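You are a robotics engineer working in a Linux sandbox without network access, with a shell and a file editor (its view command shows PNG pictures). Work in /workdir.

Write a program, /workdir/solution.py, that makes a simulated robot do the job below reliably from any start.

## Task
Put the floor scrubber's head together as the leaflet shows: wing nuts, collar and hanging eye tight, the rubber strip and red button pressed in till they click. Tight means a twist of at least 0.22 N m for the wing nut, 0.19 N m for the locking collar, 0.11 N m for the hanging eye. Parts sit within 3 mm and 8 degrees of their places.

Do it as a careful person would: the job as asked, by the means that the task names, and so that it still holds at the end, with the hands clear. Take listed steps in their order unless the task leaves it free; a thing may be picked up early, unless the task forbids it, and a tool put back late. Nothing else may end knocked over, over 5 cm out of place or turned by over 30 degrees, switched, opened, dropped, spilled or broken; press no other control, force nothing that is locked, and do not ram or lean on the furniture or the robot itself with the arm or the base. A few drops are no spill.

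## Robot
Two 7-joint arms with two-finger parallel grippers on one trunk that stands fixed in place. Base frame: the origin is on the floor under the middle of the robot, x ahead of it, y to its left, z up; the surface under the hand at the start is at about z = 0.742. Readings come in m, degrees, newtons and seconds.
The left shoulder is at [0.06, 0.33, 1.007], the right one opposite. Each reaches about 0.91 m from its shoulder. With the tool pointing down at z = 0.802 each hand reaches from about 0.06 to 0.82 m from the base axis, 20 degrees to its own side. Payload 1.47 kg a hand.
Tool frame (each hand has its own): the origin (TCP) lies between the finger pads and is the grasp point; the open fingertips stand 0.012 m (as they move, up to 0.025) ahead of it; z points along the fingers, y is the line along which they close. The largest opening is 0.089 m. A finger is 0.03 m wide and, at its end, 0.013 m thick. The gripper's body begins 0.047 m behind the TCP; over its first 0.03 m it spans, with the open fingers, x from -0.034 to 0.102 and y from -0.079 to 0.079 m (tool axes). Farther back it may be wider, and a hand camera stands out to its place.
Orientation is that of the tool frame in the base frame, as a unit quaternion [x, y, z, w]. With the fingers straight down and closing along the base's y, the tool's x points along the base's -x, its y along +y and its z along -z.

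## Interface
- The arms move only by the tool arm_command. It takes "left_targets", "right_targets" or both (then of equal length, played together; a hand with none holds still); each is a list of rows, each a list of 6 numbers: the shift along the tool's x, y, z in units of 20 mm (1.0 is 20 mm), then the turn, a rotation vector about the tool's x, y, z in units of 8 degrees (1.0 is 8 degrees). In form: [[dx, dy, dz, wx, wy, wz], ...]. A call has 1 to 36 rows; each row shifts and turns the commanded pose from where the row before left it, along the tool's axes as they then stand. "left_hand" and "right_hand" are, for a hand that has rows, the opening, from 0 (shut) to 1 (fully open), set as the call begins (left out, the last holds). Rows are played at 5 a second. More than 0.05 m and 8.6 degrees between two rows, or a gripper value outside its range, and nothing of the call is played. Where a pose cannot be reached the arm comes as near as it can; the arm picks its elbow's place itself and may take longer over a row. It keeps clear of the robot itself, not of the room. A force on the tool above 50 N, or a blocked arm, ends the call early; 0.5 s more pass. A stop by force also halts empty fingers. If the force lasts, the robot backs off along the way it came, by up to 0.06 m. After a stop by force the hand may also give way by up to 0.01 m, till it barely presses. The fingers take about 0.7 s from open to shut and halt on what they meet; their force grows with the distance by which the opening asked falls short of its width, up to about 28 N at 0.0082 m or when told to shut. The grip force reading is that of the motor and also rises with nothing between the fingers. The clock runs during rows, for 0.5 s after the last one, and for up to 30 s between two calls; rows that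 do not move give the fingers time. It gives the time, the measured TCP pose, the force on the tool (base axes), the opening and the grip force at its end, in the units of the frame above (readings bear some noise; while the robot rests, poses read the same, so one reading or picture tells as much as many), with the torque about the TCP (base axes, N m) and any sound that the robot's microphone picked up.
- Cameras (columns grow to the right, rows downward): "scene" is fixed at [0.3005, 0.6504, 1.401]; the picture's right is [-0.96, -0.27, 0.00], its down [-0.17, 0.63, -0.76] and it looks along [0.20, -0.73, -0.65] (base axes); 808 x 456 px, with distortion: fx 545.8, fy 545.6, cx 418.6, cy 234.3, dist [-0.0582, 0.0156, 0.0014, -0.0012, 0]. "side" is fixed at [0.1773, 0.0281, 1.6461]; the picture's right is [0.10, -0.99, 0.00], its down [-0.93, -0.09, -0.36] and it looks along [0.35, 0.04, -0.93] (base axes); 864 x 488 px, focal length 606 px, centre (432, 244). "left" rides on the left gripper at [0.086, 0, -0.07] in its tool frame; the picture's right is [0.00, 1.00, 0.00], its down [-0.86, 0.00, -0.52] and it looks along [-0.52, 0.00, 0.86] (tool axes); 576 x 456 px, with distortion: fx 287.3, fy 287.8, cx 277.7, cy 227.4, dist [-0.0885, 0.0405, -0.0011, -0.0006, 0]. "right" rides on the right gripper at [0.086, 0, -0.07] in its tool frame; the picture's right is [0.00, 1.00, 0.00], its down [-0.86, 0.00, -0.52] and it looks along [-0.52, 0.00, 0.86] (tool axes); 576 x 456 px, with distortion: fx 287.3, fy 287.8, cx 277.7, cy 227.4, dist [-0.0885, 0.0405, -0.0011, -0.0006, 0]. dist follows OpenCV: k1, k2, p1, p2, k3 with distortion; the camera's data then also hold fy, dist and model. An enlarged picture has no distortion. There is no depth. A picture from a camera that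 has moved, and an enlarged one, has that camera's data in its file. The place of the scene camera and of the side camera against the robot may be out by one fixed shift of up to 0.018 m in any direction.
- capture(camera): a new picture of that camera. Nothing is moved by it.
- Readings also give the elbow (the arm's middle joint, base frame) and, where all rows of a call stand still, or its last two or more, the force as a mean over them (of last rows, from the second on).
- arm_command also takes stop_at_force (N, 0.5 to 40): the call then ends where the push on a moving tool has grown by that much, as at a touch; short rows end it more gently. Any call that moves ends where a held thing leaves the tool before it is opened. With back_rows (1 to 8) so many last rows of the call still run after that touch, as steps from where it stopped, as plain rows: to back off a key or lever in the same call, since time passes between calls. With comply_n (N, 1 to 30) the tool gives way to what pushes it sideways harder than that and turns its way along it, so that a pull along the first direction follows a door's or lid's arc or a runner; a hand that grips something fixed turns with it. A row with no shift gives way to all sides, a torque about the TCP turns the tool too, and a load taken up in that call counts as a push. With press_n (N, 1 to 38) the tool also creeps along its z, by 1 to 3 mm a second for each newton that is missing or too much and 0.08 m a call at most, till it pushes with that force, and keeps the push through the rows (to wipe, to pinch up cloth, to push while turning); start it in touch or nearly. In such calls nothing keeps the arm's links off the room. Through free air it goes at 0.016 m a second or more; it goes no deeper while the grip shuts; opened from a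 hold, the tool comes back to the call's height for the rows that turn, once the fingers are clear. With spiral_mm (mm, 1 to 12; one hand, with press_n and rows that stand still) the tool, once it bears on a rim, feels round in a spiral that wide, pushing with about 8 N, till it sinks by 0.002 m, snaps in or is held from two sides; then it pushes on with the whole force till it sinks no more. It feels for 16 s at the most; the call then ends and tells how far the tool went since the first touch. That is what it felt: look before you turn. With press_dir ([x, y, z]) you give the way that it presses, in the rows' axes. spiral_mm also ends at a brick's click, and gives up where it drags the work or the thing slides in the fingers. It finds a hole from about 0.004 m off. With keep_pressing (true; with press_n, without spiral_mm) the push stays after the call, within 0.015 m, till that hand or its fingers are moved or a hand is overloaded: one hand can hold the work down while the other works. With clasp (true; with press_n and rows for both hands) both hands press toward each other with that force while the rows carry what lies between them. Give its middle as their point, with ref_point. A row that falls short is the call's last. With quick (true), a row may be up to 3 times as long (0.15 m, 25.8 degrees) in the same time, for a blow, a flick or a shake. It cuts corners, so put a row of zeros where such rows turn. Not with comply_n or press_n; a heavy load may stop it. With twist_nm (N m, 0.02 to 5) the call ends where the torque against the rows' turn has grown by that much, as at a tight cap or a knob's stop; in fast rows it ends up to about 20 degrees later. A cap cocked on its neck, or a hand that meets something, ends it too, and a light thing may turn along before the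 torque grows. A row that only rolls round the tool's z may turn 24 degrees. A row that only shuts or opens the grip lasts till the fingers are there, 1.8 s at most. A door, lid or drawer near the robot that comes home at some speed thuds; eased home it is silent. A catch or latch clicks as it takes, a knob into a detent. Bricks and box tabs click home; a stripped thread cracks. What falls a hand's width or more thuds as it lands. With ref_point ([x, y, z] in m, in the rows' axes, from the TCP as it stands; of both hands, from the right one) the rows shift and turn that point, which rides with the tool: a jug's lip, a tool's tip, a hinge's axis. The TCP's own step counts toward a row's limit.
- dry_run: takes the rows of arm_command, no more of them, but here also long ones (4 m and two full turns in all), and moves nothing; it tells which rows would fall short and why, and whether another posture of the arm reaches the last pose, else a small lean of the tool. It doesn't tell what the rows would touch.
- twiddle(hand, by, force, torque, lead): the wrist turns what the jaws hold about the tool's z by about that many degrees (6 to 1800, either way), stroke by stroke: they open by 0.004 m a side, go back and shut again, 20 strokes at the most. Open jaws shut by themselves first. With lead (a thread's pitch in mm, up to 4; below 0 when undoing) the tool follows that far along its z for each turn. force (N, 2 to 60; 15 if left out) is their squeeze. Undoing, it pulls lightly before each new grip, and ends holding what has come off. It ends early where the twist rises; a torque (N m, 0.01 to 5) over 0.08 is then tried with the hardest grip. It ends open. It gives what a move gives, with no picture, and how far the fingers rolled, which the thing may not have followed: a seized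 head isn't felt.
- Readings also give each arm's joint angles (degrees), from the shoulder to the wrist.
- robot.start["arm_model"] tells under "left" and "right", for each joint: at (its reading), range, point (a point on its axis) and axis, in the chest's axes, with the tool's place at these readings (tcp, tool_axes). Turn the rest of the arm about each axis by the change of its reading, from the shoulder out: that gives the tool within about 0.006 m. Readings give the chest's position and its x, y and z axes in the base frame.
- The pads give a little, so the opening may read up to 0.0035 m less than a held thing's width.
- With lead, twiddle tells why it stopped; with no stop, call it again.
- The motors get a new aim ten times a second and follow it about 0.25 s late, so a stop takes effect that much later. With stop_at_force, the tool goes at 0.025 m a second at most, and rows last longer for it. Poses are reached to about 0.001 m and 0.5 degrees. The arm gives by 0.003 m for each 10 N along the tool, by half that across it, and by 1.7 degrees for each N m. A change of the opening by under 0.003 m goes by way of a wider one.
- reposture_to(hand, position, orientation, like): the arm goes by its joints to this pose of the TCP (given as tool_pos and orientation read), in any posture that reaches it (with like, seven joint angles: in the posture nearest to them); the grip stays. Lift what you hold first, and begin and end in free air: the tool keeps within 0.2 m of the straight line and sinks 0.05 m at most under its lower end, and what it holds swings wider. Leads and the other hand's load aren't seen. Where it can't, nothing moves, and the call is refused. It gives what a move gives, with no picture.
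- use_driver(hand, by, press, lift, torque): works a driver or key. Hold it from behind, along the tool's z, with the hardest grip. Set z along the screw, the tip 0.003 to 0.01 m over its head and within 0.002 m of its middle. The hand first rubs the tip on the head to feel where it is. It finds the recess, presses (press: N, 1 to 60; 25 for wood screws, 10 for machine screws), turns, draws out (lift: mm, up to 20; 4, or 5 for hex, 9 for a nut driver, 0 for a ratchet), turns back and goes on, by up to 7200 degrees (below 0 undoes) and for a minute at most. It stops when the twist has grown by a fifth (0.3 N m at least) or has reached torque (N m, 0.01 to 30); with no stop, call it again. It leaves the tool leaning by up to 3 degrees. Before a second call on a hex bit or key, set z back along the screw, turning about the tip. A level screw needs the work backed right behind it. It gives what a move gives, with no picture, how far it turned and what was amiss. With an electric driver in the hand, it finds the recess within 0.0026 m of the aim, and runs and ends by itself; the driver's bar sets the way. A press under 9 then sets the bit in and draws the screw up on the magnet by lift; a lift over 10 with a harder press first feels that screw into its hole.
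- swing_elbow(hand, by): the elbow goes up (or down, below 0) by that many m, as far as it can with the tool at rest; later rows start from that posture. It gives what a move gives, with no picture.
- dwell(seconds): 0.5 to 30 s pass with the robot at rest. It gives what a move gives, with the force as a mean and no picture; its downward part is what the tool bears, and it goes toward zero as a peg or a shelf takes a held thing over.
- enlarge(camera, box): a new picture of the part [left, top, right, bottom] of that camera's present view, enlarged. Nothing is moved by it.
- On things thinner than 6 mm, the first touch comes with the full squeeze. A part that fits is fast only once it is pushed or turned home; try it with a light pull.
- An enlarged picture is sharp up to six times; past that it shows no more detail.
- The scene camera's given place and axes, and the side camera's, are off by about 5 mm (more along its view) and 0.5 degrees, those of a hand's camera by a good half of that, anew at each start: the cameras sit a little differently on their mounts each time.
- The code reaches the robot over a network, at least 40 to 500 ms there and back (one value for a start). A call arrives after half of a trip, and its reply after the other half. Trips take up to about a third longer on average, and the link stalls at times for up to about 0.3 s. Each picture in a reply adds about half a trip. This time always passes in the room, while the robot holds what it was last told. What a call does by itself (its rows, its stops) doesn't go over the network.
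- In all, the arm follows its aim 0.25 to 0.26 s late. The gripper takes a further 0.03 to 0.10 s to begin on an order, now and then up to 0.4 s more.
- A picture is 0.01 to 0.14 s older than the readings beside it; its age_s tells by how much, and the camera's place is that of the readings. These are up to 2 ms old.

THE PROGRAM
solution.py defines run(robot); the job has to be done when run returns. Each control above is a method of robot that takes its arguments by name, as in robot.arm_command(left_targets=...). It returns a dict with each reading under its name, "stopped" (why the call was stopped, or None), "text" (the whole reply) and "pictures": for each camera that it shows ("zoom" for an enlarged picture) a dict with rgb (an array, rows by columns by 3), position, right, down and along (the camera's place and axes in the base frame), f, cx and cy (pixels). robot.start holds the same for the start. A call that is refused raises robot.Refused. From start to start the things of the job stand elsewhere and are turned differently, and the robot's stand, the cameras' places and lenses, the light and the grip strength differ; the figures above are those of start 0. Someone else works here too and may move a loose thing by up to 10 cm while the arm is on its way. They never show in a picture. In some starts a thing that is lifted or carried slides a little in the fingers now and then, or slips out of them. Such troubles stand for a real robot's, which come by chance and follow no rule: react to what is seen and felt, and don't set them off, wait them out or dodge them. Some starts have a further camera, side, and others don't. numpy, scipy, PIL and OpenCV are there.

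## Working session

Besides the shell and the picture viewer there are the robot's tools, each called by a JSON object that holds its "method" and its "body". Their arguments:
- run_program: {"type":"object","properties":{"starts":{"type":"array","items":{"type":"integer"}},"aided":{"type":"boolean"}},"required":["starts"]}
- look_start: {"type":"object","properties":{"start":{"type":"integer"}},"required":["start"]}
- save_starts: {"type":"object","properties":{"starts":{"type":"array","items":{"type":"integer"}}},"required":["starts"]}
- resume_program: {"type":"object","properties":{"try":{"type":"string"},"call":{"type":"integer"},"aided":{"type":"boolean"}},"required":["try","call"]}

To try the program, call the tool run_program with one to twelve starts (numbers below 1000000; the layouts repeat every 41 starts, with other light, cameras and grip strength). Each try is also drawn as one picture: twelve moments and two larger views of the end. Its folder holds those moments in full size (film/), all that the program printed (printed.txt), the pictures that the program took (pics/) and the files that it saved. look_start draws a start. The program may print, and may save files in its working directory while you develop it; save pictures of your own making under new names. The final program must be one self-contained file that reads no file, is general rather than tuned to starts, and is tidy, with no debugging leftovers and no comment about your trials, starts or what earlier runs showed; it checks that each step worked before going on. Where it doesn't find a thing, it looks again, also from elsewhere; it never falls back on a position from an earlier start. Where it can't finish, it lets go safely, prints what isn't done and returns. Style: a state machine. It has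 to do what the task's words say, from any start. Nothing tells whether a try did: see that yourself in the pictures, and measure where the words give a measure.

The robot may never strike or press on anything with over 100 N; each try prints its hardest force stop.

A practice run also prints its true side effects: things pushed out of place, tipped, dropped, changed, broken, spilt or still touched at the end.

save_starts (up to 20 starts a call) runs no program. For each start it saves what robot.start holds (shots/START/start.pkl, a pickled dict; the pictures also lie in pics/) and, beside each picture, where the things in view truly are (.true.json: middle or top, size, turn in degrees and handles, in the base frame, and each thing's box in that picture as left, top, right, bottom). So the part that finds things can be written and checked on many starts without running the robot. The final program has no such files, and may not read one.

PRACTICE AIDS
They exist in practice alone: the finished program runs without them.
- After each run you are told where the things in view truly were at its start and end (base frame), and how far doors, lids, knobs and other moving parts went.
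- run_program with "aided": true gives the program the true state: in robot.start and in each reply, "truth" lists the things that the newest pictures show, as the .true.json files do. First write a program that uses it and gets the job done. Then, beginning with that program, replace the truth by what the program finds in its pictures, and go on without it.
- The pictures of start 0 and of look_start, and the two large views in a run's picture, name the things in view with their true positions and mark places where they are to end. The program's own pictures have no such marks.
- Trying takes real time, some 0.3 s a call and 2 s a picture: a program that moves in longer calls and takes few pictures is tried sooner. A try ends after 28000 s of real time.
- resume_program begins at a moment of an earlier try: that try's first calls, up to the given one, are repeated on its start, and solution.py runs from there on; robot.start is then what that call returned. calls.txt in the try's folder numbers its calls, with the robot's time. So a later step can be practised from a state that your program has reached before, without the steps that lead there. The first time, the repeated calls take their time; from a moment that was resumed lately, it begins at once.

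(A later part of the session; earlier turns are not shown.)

View /workdir/v/a.png

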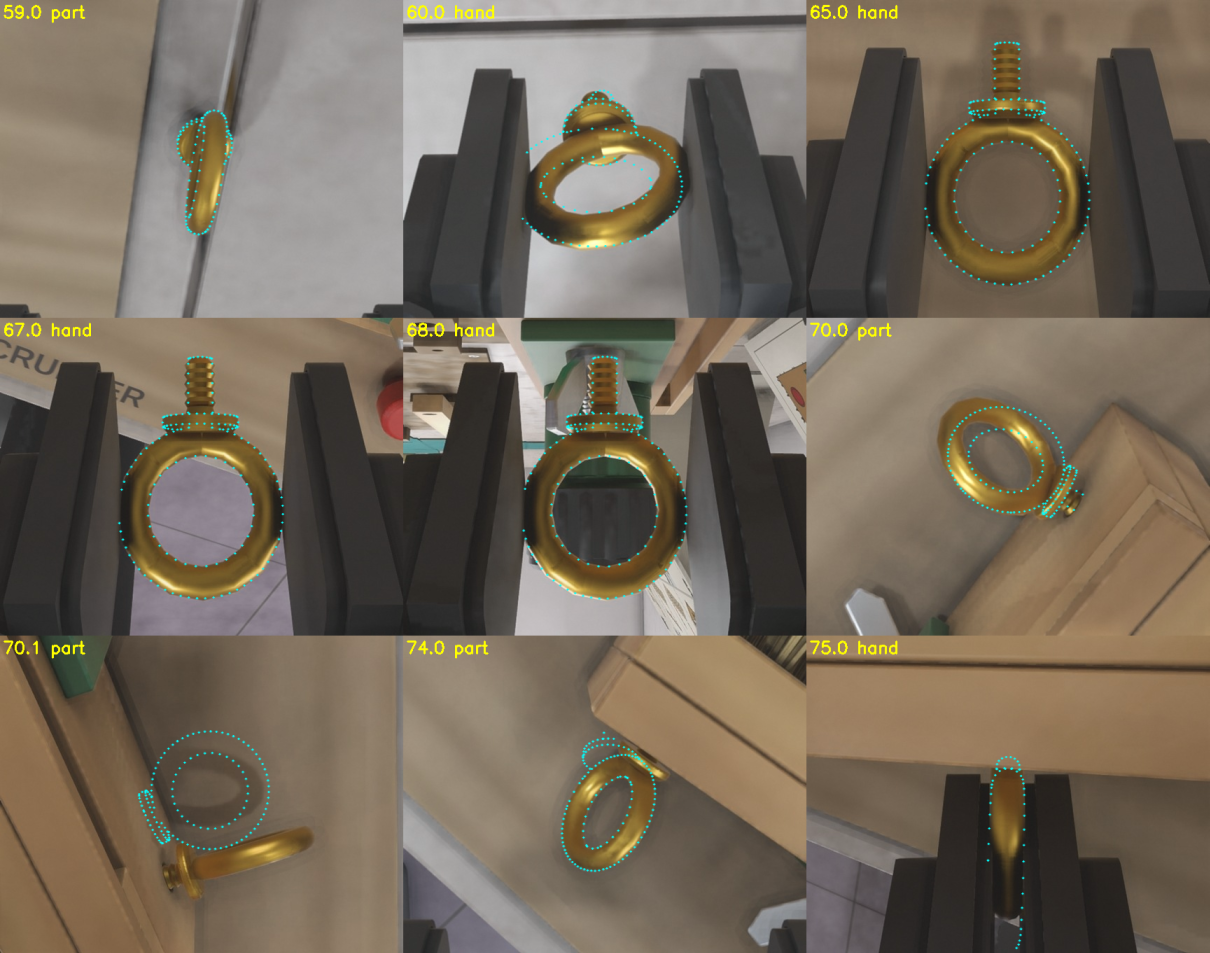

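```bash
cd /workdir && wc -l src/*.py && cat src/p70_job.py
```

```text
    97 src/p10_geometry.py
   211 src/p20_shapes.py
   209 src/p30_vision.py
   141 src/p35_search.py
   317 src/p40_arm.py
   189 src/p50_parts.py
   196 src/p55_sight.py
   283 src/p60_plan.py
   555 src/p70_job.py
  2198 total


# ---------------------------------------------------------------- the job

MOST_SETBACKS = 10
MOST_HOPS = 18
MOST_DRIFT = 40


class State(Enum):
    """Each state is the method of Job of that name, which gives the state that follows."""
    SURVEY = 'survey'
    CALIBRATE = 'calibrate'
    SORT = 'sort'
    CHOOSE = 'choose'
    LOOK = 'look'
    PLAN = 'plan'
    MAKE_ROOM = 'make_room'
    NUDGE = 'nudge'
    PICK = 'pick'
    SET_DOWN = 'set_down'
    CARRY = 'carry'
    INSERT = 'insert'
    INSERT_STRIP = 'insert_strip'
    CHECK = 'check'
    SCREW = 'screw'
    PRESS = 'press'
    RECOVER = 'recover'
    FINISH = 'finish'


class Job:
    def __init__(self, robot):
        readings = dict(robot.start)
        self.arms = [Arm(robot, side, readings) for side in ('left', 'right')]
        self.world = World(self.arms)
        self.part = self.world.parts[0]
        self.setbacks = self.surveys = self.stopovers = 0
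        self.calibrated = self.lost = self.room_made = False
        self.scans, self.views, self.doubted, self.barred = {}, [], [], []
        self.way = self.origin = self.holder = self.block_goal = None

    def run(self):
        for arm in self.arms:
            arm.straighten(arm.parking)
        state = State.SURVEY
        while state:
            try:
                state = getattr(self, state.value)()
            except Setback as setback:
                print(f'{self.part.name}, {state.value}: {setback}')
                self.setbacks += 1
                self.lost |= setback.lost
                state = State.RECOVER if self.setbacks < MOST_SETBACKS else State.FINISH

    # ---- moves and looks that the states share

    def other(self, arm):
        return self.arms[arm is self.arms[0]]

    def travel(self, arm, goal, opening=None, without=None):
        """Takes a hand to a frame, after parking the other one unless that steadies the block."""
        if self.other(arm) is not self.holder:
            self.park(self.other(arm))
        self.cross(arm, goal, opening, without)

    def cross(self, arm, goal, opening=None, without=None):
        if arm.drift > MOST_DRIFT and not arm.load:
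            arm.move(*clear_way(self.world, arm, arm.drawn_in(arm.aim.shifted(max(HIGH_UP - arm.aim.p[2], 0) * Z))))
            arm.straighten(arm.pose)
        arm.go(*clear_way(self.world, arm, goal, opening, without), opening=None if arm.load else opening, rest=2)

    def park(self, arm):
        if arm.aim.gap(arm.parking)[0] > 0.02:
            self.cross(arm, arm.parking)
            if arm.drift > MOST_DRIFT / 3:
                arm.straighten(arm.parking)

    def visit(self, points, without=None, seen=(), arms=None, **options):
        """Brings a hand camera close to the points; gives that arm."""
        arm, tool = viewpoint(self.world, arms or self.arms, points, without, [view.camera.p for view in seen], **options)
        self.travel(arm, tool, LOOKING_OPENING)
        return arm

    def sight_block(self, arm, spot):
        """Finds the block anew from where the hand is; gives the views, that of the spot on the block first."""
        world = self.world
        views = [arm.look(world.block(spot), 0.075)] + [arm.look(world.block((x, 0, 0)), 0.1) for x in (-0.1, 0.1)]
        quality, pose = find_level(BLOCK_KIND, world.block, views, 0.012, 4, world.solids()[1:], spot)
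        unmoved = np.all(np.less(pose.gap(world.block), (2.5 * MM, 1)))
        if quality < (0.2 if unmoved else 0.3) - 0.02 * self.setbacks:
            raise Setback('the block is not where it was', lost=True)
        world.block = pose
        return views

    def sight_load(self, arm):
        """Finds how the held part sits in the fingers now."""
        pose = arm.pose @ arm.load.pose
        pinched = Pose(pose(self.way.grasp.point), arm.pose.R)
        others = [solid for solid in self.world.solids() if solid[0] is not self.part.shape]
        quality, pose = find_in_hand(self.part.kind, pose, pinched, arm.look_over(self.part.shape, pose, 0.012), others)
        if quality < 0.18 - 0.03 * self.setbacks and self.part.shape is not STRIP:
            raise Setback('it cannot be made out between the fingers')
        arm.load = arm.load._replace(pose=arm.pose.inv @ pose)

    def sight_seat(self, arm):
        """Finds the part's seat anew, unless the camera sees the block's top at too flat an angle."""
        world, base = self.world, self.part.base
        if self.sees_from_above(arm, arm.pose, self.part.seat.p):
            views = self.sight_block(arm, self.part.seat(self.part.entry * Z))
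            if base:
                plate = fit(PLATE, world.block @ base.seated, views, (0.6, 0.6, 0, 0, 0, 0.6), FINE, world.solids(base)[1:])
                base.seated = world.block.inv @ plate

    def sight_end(self, arm, hold):
        """Finds the block anew from over the end by which it is held, if the camera can."""
        if self.sees_from_above(arm, arm.pose, hold.p):
            self.sight_block(arm, hold.p)

    def sees_from_above(self, arm, tool, spot):
        return angle(tool(arm.mount.p) - self.world.block(spot), Z) < 58

    def holding(self, arm, pose):
        """The tool's frame that puts the held part at a pose over its seat."""
        return self.world.block @ Pose(self.part.seat.p, self.way.goal.pose.R) @ pose @ arm.load.pose.inv

    def held_pose(self, arm):
        """Where the held part is over its seat."""
        return (self.world.block @ Pose(self.part.seat.p, self.way.goal.pose.R)).inv @ arm.pose @ arm.load.pose

    def let_go(self, arm):
        """Opens the fingers a little, if they hold anything, and lifts them off."""
        arm.load = None
        if arm.squeezing:
            arm.grip(arm.width + 8 * MM)
        if arm is self.holder:
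            self.holder = None
        if arm.pose.p[2] < 0.92:
            arm.move(arm.drawn_in(lifted(arm.pose, HOVER)), step=0.012)

    def steady(self, arm, hold, opening):
        """Grips the block by its end."""
        self.travel(arm, lifted(self.world.block @ hold, HOVER), opening)
        self.sight_end(arm, hold)
        tool = self.world.block @ hold
        if arm.feel(tool, 4, 5 * MM) or arm.pose.gap(tool)[0] > 4 * MM:
            arm.unreached.append(tool)
            raise Setback('something is in the way beside the block', lost=True)
        self.holder = arm
        if abs(arm.grip(0) - 0.0575) > 4 * MM:
            raise Setback('the fingers missed the block', lost=True)

    # ---- finding everything

    def survey(self):
        """Scans the bench with both hand cameras, each time from slightly different places."""
        dx, dy = 0.04 * turn(Z, 120 * self.surveys)[0, :2] * bool(self.surveys)
        middle = self.world.board.p[1] if self.calibrated else 0.06
        self.surveys += 1
        for arm in self.arms:
            y = middle + 0.16 * arm.sign
            area = np.array(list(itertools.product(np.linspace(0.43, 0.79, 7), y + np.linspace(-0.28, 0.28, 10), [0.75])))
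            near, far = np.array([0.55 + dx, y + dy, 1.09]), np.array([0.62 - abs(dx), y - dy, 1.08])
            self.scans[arm] = []
            for tool in (arm.frame(near, -140 * arm.sign), arm.frame(far, -heading(far - arm.shoulder), unit(0.1 * X - Z))):
                self.travel(arm, arm.drawn_in(tool), 0.0)
                self.scans[arm].append(arm.scan(area, 2.7))
        views = sum(self.scans.values(), [])
        blocks = search(BLOCK_KIND, BLOCK_KIND.stances(BLOCK_LEVEL - 0.0225), views, (0.47, -0.25), (0.78, 0.33), count=3)
        if not blocks:
            raise Setback('the block was not seen', lost=True)
        if self.calibrated:
            before = self.world.block
            blocks = [before] + [block.spun(180 * (block.R[:, 0] @ before.R[:, 0] < 0)) for block in blocks]
            self.world.block = levelled(best_fit(BLOCK_KIND, blocks, views, LEVEL)[1], BLOCK_LEVEL)
        else:
            self.world.block = blocks[0]
            level = BOARD_KIND.around(Pose(BOARD_LEVEL * Z), 4)
            self.world.board = search(BOARD_KIND, level, views, (0.5, -0.15), (0.75, 0.25), [(BLOCK, self.world.block)])[0]
        self.lost = False
        return State.SORT if self.calibrated else State.CALIBRATE

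    def calibrate(self):
        """Measures how each camera sits on its hand, by looking at the block from three sides."""
        world = self.world
        for arm in self.arms[::-1]:
            along = arm.sign * np.sign(world.block.R[1, 0]) * X
            pairs = []
            for spin in np.array([-105, 0, 105]) * arm.sign + wrap(20 * self.setbacks, 50):
                self.visit(world.block([0.03 * along]), arms=[arm], distance=0.1, spins=(spin - 15, spin, spin + 15))
                pairs.append([arm.look(world.block(x * along), 0.11) for x in (0.09, -0.04)])
            quality, block, mount = find_mount(world.block, pairs)
            if quality < 0.27 - 0.02 * self.setbacks:
                raise Setback('the views of the block do not agree', lost=True)
            world.block, arm.mount = block, mount
            for view in self.scans[arm]:
                view.mount = mount
        block = [(BLOCK, world.block)]
        world.board = find_level(BOARD_KIND, world.board, sum(self.scans.values(), []), 0.015, 2, block)[1]
        top = world.board(list(itertools.product(np.linspace(-0.1, 0.1, 20), np.linspace(-0.22, 0.22, 44), [0])))
        for arm, scans in self.scans.items():
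            tones = np.concatenate([view.tones_at(top)[view.sees(top, block)] for view in scans])
            arm.wood = arm.wood + np.median(tones, axis=0)[1:]
            for view in scans:
                view.adjust(arm.mount, arm.wood)
        self.calibrated = True
        return State.SORT

    def sort(self):
        dropped = self.part.kind if self.origin else None
        sort_out(self.world, sum(self.scans.values(), []), self.doubted, dropped)
        return State.CHOOSE

    def choose(self):
        """Goes on with the first part of the leaflet that is not done."""
        part = next((part for part in self.world.parts if not part.done), None)
        if part is None:
            return State.FINISH
        if part is not self.part:
            self.part, self.setbacks, self.stopovers = part, 0, 0
            self.room_made, self.origin, self.barred = False, None, []
        return State.CHECK if part.seated else State.LOOK

    # ---- taking a part to its seat

    def look(self):
        """Measures the loose part closely, from two sides."""
        part = self.part
        if not part.lying:
            raise Setback('it was not seen', lost=True)
        self.views = []
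        for _ in range(2):
            arm = self.visit(part.lying(part.shape.skin), part, self.views)
            self.views += arm.look_over(part.shape, part.lying, 0.03)
        quality, pose = find_part(part.kind, part.lying, self.views, self.world.solids(part))
        if quality < {STRIP: 0.18, PLATE: 0.28}.get(part.shape, 0.35) - 0.008 * self.setbacks:
            if doubts(self.doubted, part.kind, pose) and colouring(part.kind, pose, self.views) > 0.2 and self.may_move():
                part.lying = pose
                return State.NUDGE
            raise self.doubt('it is not where it was seen')
        part.lying = pose
        return State.PLAN

    def doubt(self, reason):
        """The setback for a part that is not where it was thought to lie; that place counts for less from now on."""
        self.doubted.append((self.part.kind, self.part.lying(self.part.shape.centre)))
        return Setback(reason, lost=True)

    def may_move(self):
        """Counts one more move of the part to a better place, and tells whether that is still within bounds."""
        self.stopovers += 1
        return self.stopovers <= 3 + self.setbacks

    def followable(self, ways, frame):
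        """The first of the ways that the arm can really follow; after setbacks the very first are passed over."""
        passed = None
        for count, way in enumerate(itertools.islice(ways, 20)):
            start = picking_frame(way.arm, self.part.lying, way.grasp, way.start)
            ends = [frame @ pose @ way.grasp.tool for pose in way.goal.passes]
            self.park(self.other(way.arm))
            if way.arm.can_follow(lifted(start, HOVER), start, lifted(ends[0], HOVER), *ends):
                passed = way
                if count >= self.setbacks - 1:
                    break
        return passed

    def plan(self):
        """Chooses hand and grasp: straight to the seat if that can be, else by way of a stopover."""
        world, part = self.world, self.part
        direct = self.stopovers >= 3 or not part.sunken
        self.way = self.followable(carries_to_seat(world, part), world.block) if direct else None
        cost = self.way.cost if self.way else np.inf
        if direct and cost > 12 and not self.room_made and world.block.gap(part.lying)[0] < 0.18:
            self.block_goal, eased = elbow_room(world, part)
            if eased < cost - 4:
                return State.MAKE_ROOM
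        if not self.way:
            if not self.may_move():
                raise Setback('it cannot be brought into a better position', lost=True)
            self.way = self.followable(detours(world, part), Pose())
        return State.PICK if self.way else State.NUDGE

    def nudge(self):
        """Slides the part a little way with shut fingers, since it cannot be taken or made out as it lies."""
        ways = nudges(self.world, self.part)
        if not ways:
            raise Setback('no hand can get at it as it lies', lost=True)
        _, arm, start, shift = min(ways, key=lambda way: sum(angle(way[-1], barred) < 50 for barred in self.barred))
        self.travel(arm, lifted(start, HOVER), 0.0)
        if arm.feel(start, 3, 4 * MM) or arm.feel(start.shifted(shift), 6, 3 * MM):
            self.barred.append(shift)
        self.part.lying = self.part.lying.shifted(unit(shift) * max((arm.pose.p - start.p) @ unit(shift) - NUDGE_GAP, 0))
        back = arm.pose.shifted(3 * MM * (Z - unit(shift)))
        arm.move(back, lifted(back, HOVER), step=0.008)
        return State.LOOK

    def make_room(self):
        """Slides the block a little away from the part."""
        self.room_made = True
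        shift = self.block_goal.p - self.world.block.p
        options = [(cost, arm, hold, opening) for arm in self.arms for cost, hold, opening in holds(self.world, arm)[:1]]
        if options:
            _, arm, hold, opening = min(options, key=lambda option: option[0])
            self.steady(arm, hold, opening)
            arm.feel(arm.pose.shifted(shift), 10, 3 * MM)
            self.world.block = levelled(arm.pose @ hold.inv, BLOCK_LEVEL)
            self.let_go(arm)
            self.sight_end(arm, hold)
        return State.LOOK

    def pick(self):
        """Takes a last look from just above the part, comes down on it feeling its way, grips and lifts."""
        part, (_, arm, grasp, start, goal) = self.part, self.way
        self.travel(arm, lifted(picking_frame(arm, part.lying, grasp, start), HOVER), grasp.opening)
        views, others = arm.look_over(part.shape, part.lying, 0.02), self.world.solids(part)
        part.lying = fit(part.shape, part.lying, views + self.views, (0.7, 0.7, 0.5, 0, 0, 2), FINE, others)
        shown = np.any([view.sees(part.lying(part.shape.skin), others) for view in views], axis=0).mean()
        if shown > 0.4 and merit(part.kind, part.lying, views, others) < 0.13:
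            raise self.doubt('it has been moved')
        tool = picking_frame(arm, part.lying, grasp, start)
        spare = tool(hand_dots(round(grasp.width, 3)))[:, 2].min() - part.lying(part.shape.corners)[:, 2].min()
        flat = angle(part.lying.axis, Z) > 45 and spare < 2 * MM
        if not arm.feel(lifted(tool, 5 * MM), 3, 4 * MM):
            arm.feel(lifted(tool, -spare - 1 * MM) if flat else tool, 2.5)
        if arm.pose.gap(tool)[0] > 3.5 * MM:
            raise Setback('the fingers met something on the way down', lost=True)
        if abs(arm.grip(0) - grasp.width) > min(3.5 * MM, 0.6 * grasp.width):
            raise self.doubt('the fingers did not close on it as expected')
        held = arm.pose.inv @ part.lying.spun(start[0])
        point = held(grasp.point)
        held = held.turned(swing(held.R @ grasp.tool.R[:, 1], Y), point).shifted(-point[1] * Y)
        arm.load, self.origin, part.lying = Load(part.shape, held, arm.width), arm.pose @ held, None
        arm.clicked = False
        arm.go(lifted(tool, HOVER), step=0.007, rest=2)
        self.sight_load(arm)
        return State.SET_DOWN if goal.side is None else State.CARRY

    def put_down(self, arm, pose):
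        """Sets the held part down at a pose on the bench."""
        tool = pose @ arm.load.pose.inv
        self.travel(arm, lifted(tool, HOVER))
        if not arm.feel(lifted(tool, 5 * MM), 3, 4 * MM):
            arm.feel(lifted(tool, -6 * MM), 2)
        self.part.lying = arm.pose @ arm.load.pose
        self.let_go(arm)

    def set_down(self):
        self.put_down(self.way.arm, self.way.goal.pose)
        return State.LOOK

    def carry(self):
        """Brings the part over its seat, and measures both there."""
        world, part, arm = self.world, self.part, self.way.arm
        self.way = self.way._replace(goal=best_goal(world, part, self.way))
        over = Pose((part.entry + 0.016) * Z)
        if not self.sees_from_above(arm, self.holding(arm, over), part.seat.p):
            self.visit(world.seat(part)([part.entry * Z]), arms=[arm], distance=0.09)
            self.sight_seat(arm)
            self.sight_load(arm)
        self.travel(arm, self.holding(arm, over))
        self.sight_seat(arm)
        self.sight_load(arm)
        if best_goal(world, part, self.way) is not self.way.goal and self.may_move():
            return State.CARRY
        if arm.strain(self.holding(arm, Pose()), 0.015, slack=0.006) == np.inf:
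            raise Setback('it has turned too far in the fingers')
        return State.INSERT_STRIP if part.shape is STRIP else State.INSERT

    def release_in_seat(self, arm):
        part, height = self.part, self.held_pose(arm).p[2]
        part.seated = Pose(part.seat.p + min(height, part.rest) * Z, self.way.goal.pose.R)
        part.clicked = part.fast = part.engaged = arm.clicked and bool(part.pressed_at)
        self.let_go(arm)
        return State.CHECK

    def insert(self):
        """Lowers the part into its seat; where it meets the rim, lifts it, measures again and tries close by."""
        part, arm = self.part, self.way.arm
        for hop in range(MOST_HOPS):
            aside = 0.4 * MM * np.sqrt(max(hop - 1, 0)) * turn(Z, 137.5 * hop)[0]
            arm.go(self.holding(arm, Pose(aside + (part.entry + 2.5 * MM) * Z)), step=0.008)
            bottom = self.holding(arm, Pose(aside + (part.rest - 0.7 * MM) * Z))
            enough = min(part.enough + hop * 0.5 * MM, part.enough + 2 * MM, part.entry - 3 * MM)
            arm.feel(bottom, 2)
            if enough < self.held_pose(arm).p[2] < part.entry - 1 * MM:
                arm.feel(bottom, 5)
            if self.held_pose(arm).p[2] < enough:
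                return self.release_in_seat(arm)
            arm.go(self.holding(arm, Pose((part.entry + 5 * MM) * Z)), step=0.005, rest=2)
            if hop % 3 == 0:
                self.sight_seat(arm)
            self.sight_load(arm)
        arm.go(self.holding(arm, Pose((part.entry + 0.016) * Z)))
        raise Setback('it does not go in')

    def insert_strip(self):
        """Sets one corner into the slot, squares the strip up, and lowers the rest while pushing it against the end."""
        part, arm, side = self.part, self.way.arm, self.way.goal.side

        def at(along, aside, height, pitch=STRIP_PITCH, roll=STRIP_ROLL):
            return self.holding(arm, strip_by_corner(side, along, aside, height, pitch, roll))

        for _ in range(4):
            arm.go(at(4, -1.4, 12), step=0.006)
            if arm.feel(at(4, -1.4, -8), 2):
                error = self.held_pose(arm)((-0.1, side * 2.9 * MM, 0))[2] - STRIP_TOUCH * MM
                arm.load = arm.load._replace(pose=arm.pose.inv @ (arm.pose @ arm.load.pose).shifted(-error * Z))
            arm.move(at(4, 1.4, STRIP_TOUCH - 0.7), at(4, 0.6, -3.5, roll=0), step=1 * MM, twist=2.5)
            arm.move(at(-1.5, 0.3, -3.5, roll=0), step=2 * MM)
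            arm.move(at(-3, 0.2, -3.5, 1.5, 0), at(-4.5, 0.2, -3.5, 0, 0), twist=0.6)
            arm.feel(at(-5, 0.2, -16, 0, 0), 7)
            if arm.clicked or self.held_pose(arm).p[2] < part.enough:
                return self.release_in_seat(arm)
            arm.go(lifted(arm.pose, 0.022), step=0.005, rest=2)
            self.sight_seat(arm)
            self.sight_load(arm)
        raise Setback('it does not go in')

    # ---- making it fast

    def check(self):
        """Looks from two sides at how the part sits, and tells from that what is left to do."""
        world, part, views = self.world, self.part, []
        for _ in range(2):
            arm = self.visit((world.block @ part.seated)(part.shape.skin[part.shape.skin[:, 2] > 0.012]), part, views)
            views += self.sight_block(arm, part.seated(part.shape.centre))[:3 if part.shape.radius > 0.05 else 1]
        quality, seated = find_seated(world, part, views)
        height = seated.p[2]
        if quality < 0.2 or np.linalg.norm((seated.p - part.seat.p)[:2]) > 2.5 * MM or angle(seated.axis, Z) > 7 \
                or height > part.enough + 1 * MM:
            if not part.engaged:
                part.lying, part.seated = world.block @ seated, None
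            raise Setback('it does not sit in its seat', lost=part.engaged)
        part.seated = Pose(seated.p, turn(Z, heading(seated.R[:, 0])))
        if not part.fast and (part.thread or part.pressed_at):
            return State.SCREW if part.thread else State.PRESS
        if height > part.home + (3.5 if part.clicked else 1.8) * MM:
            part.fast = False
            if not part.engaged:
                part.lying, part.seated = world.block @ seated, None
            raise Setback('it is not fully home')
        part.seated.p[2], part.done = part.home, True
        return State.CHOOSE

    def screw(self):
        """Turns the part down by half turns, while the other hand steadies the block, until the twist is there."""
        world, part, thread = self.world, self.part, self.part.thread
        ways = screwings(world, part)
        if not ways:
            raise Setback('the hands have no room to turn it', lost=True)
        _, worker, holder, hold, opening, axis, last = ways[min(self.setbacks // 2, len(ways) - 1)]
        self.steady(holder, hold, opening)
        height = part.seated.p[2]

        def at(spin):
            return turning_frame(worker, part, world.seat(part)(height * Z), spin, axis)

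        wings = heading((world.block @ part.seated).R[:, 0]) - heading(at(0).R[:, 0])
        spin = last + 180 - (0 if part.kind.round else (last - wings) % 180)
        self.travel(worker, lifted(at(spin), HOVER), thread.opening * MM)
        self.sight_block(worker, part.seated.p)
        if worker.feel(at(spin), 4, 4 * MM):
            raise Setback('the fingers met something on the way down')
        part.engaged, turns, twists = True, 0.0, []
        while not part.fast:
            if turns > (part.rest - part.home) / (thread.pitch * MM) + 3:
                raise Setback('it does not get tight')
            if abs(worker.grip(0) - thread.width * MM) > 0.5 * thread.width * MM:
                raise Setback('the fingers did not close on it as expected')
            part.fast = self.stroke(worker, last, height - part.home < 0.7 * thread.pitch * MM, twists)
            now = worker.spin(worker.pose)
            turns += (spin - now) / 360
            height, spin = max(height - thread.pitch * MM * (spin - now) / 360, part.home), now
            part.seated = Pose(part.seat.p + height * Z, turn(Z, heading(world.block.R.T @ worker.pose.R[:, 0])))
            if not part.fast and spin < last + 4:
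                worker.turn_back(lifted(at(spin), BACKSTROKE_LIFT), at(spin + 180), thread.opening * MM)
                spin += 180
        self.let_go(worker)
        self.cross(worker, worker.drawn_in(lifted(worker.pose, 0.03)))
        self.let_go(holder)
        return State.CHECK

    def stroke(self, arm, last, near_home, twists):
        """Turns the gripped part as far as the spin `last`, in small steps once it is snug; tells whether it is tight.

        `twists` are those measured since it became snug.
        """
        thread = self.part.thread
        if not twists and not arm.roll(arm.spin(arm.pose) - last, thread.pitch * MM, 8 if near_home else 20, twist_nm=0.12):
            if arm.twist(1) < 0.12:
                return False
        while True:
            twists.append(arm.twist(3))
            if twists[-1] > thread.twist or (len(twists) >= 8 and np.mean(twists[-8:]) > 0.87 * thread.twist):
                return True
            if len(twists) >= 6 and max(twists[-6:]) < 0.07:
                twists.clear()
                return False
            if arm.spin(arm.pose) < last + 4:
                return False
            arm.roll(2.5 if max(twists[-4:]) > 0.6 * thread.twist else 5, 0, 5)

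    def press(self):
        """Presses on the part with shut fingers until it clicks; after two rounds in vain it may be taken out again."""
        world, part = self.world, self.part
        for force, point in itertools.product((10, 25), part.pressed_at):
            ways = pressings(world, part, point)
            if not ways:
                raise Setback('no hand has room to press it', lost=True)
            _, arm, tool = ways[0]
            self.travel(arm, lifted(tool, 0.02), 0.0)
            arm.clicked = False
            arm.go(lifted(tool, 4 * MM), step=0.008)
            arm.feel(lifted(tool, part.home - part.seated.p[2] - 0.4 * MM * force - 2 * MM), force)
            arm.go(lifted(tool, 0.02), step=0.012)
            if arm.clicked:
                part.clicked = True
                break
        part.fast, part.engaged = True, part.clicked or not part.engaged
        return State.CHECK

    # ---- when things go wrong, and the end

    def empty_hands(self):
        for arm in sorted(self.arms, key=lambda arm: arm is self.holder):
            if arm.load:
                arm.move(arm.drawn_in(lifted(arm.pose, 0.02)), step=0.007)
                self.put_down(arm, put_back(self.world, self.part, self.way, self.origin))
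            self.let_go(arm)

    def recover(self):
        """Puts back what is held and frees the hands; then looks for whatever has been lost sight of."""
        self.empty_hands()
        return State.SURVEY if self.lost or not self.calibrated else State.CHOOSE

    def finish(self):
        """Leaves the hands empty and clear, and tells what is not done."""
        try:
            self.empty_hands()
        except Setback:
            for arm in self.arms:
                if arm.load:
                    arm.move(arm.pose.shifted((BOARD_LEVEL - arm.pose.p[2]) * Z), step=2 * MM, stop_at_force=2)
                self.let_go(arm)
        for arm in self.arms:
            try:
                self.park(arm)
            except Setback:
                arm.move(arm.drawn_in(lifted(arm.pose, 0.1)))
        missing = [part.name for part in self.world.parts if not part.done]
        print('Not done: ' + ', '.join(missing) if missing else 'The scrubber head is put together.')


def run(robot):
    Job(robot).run()
```

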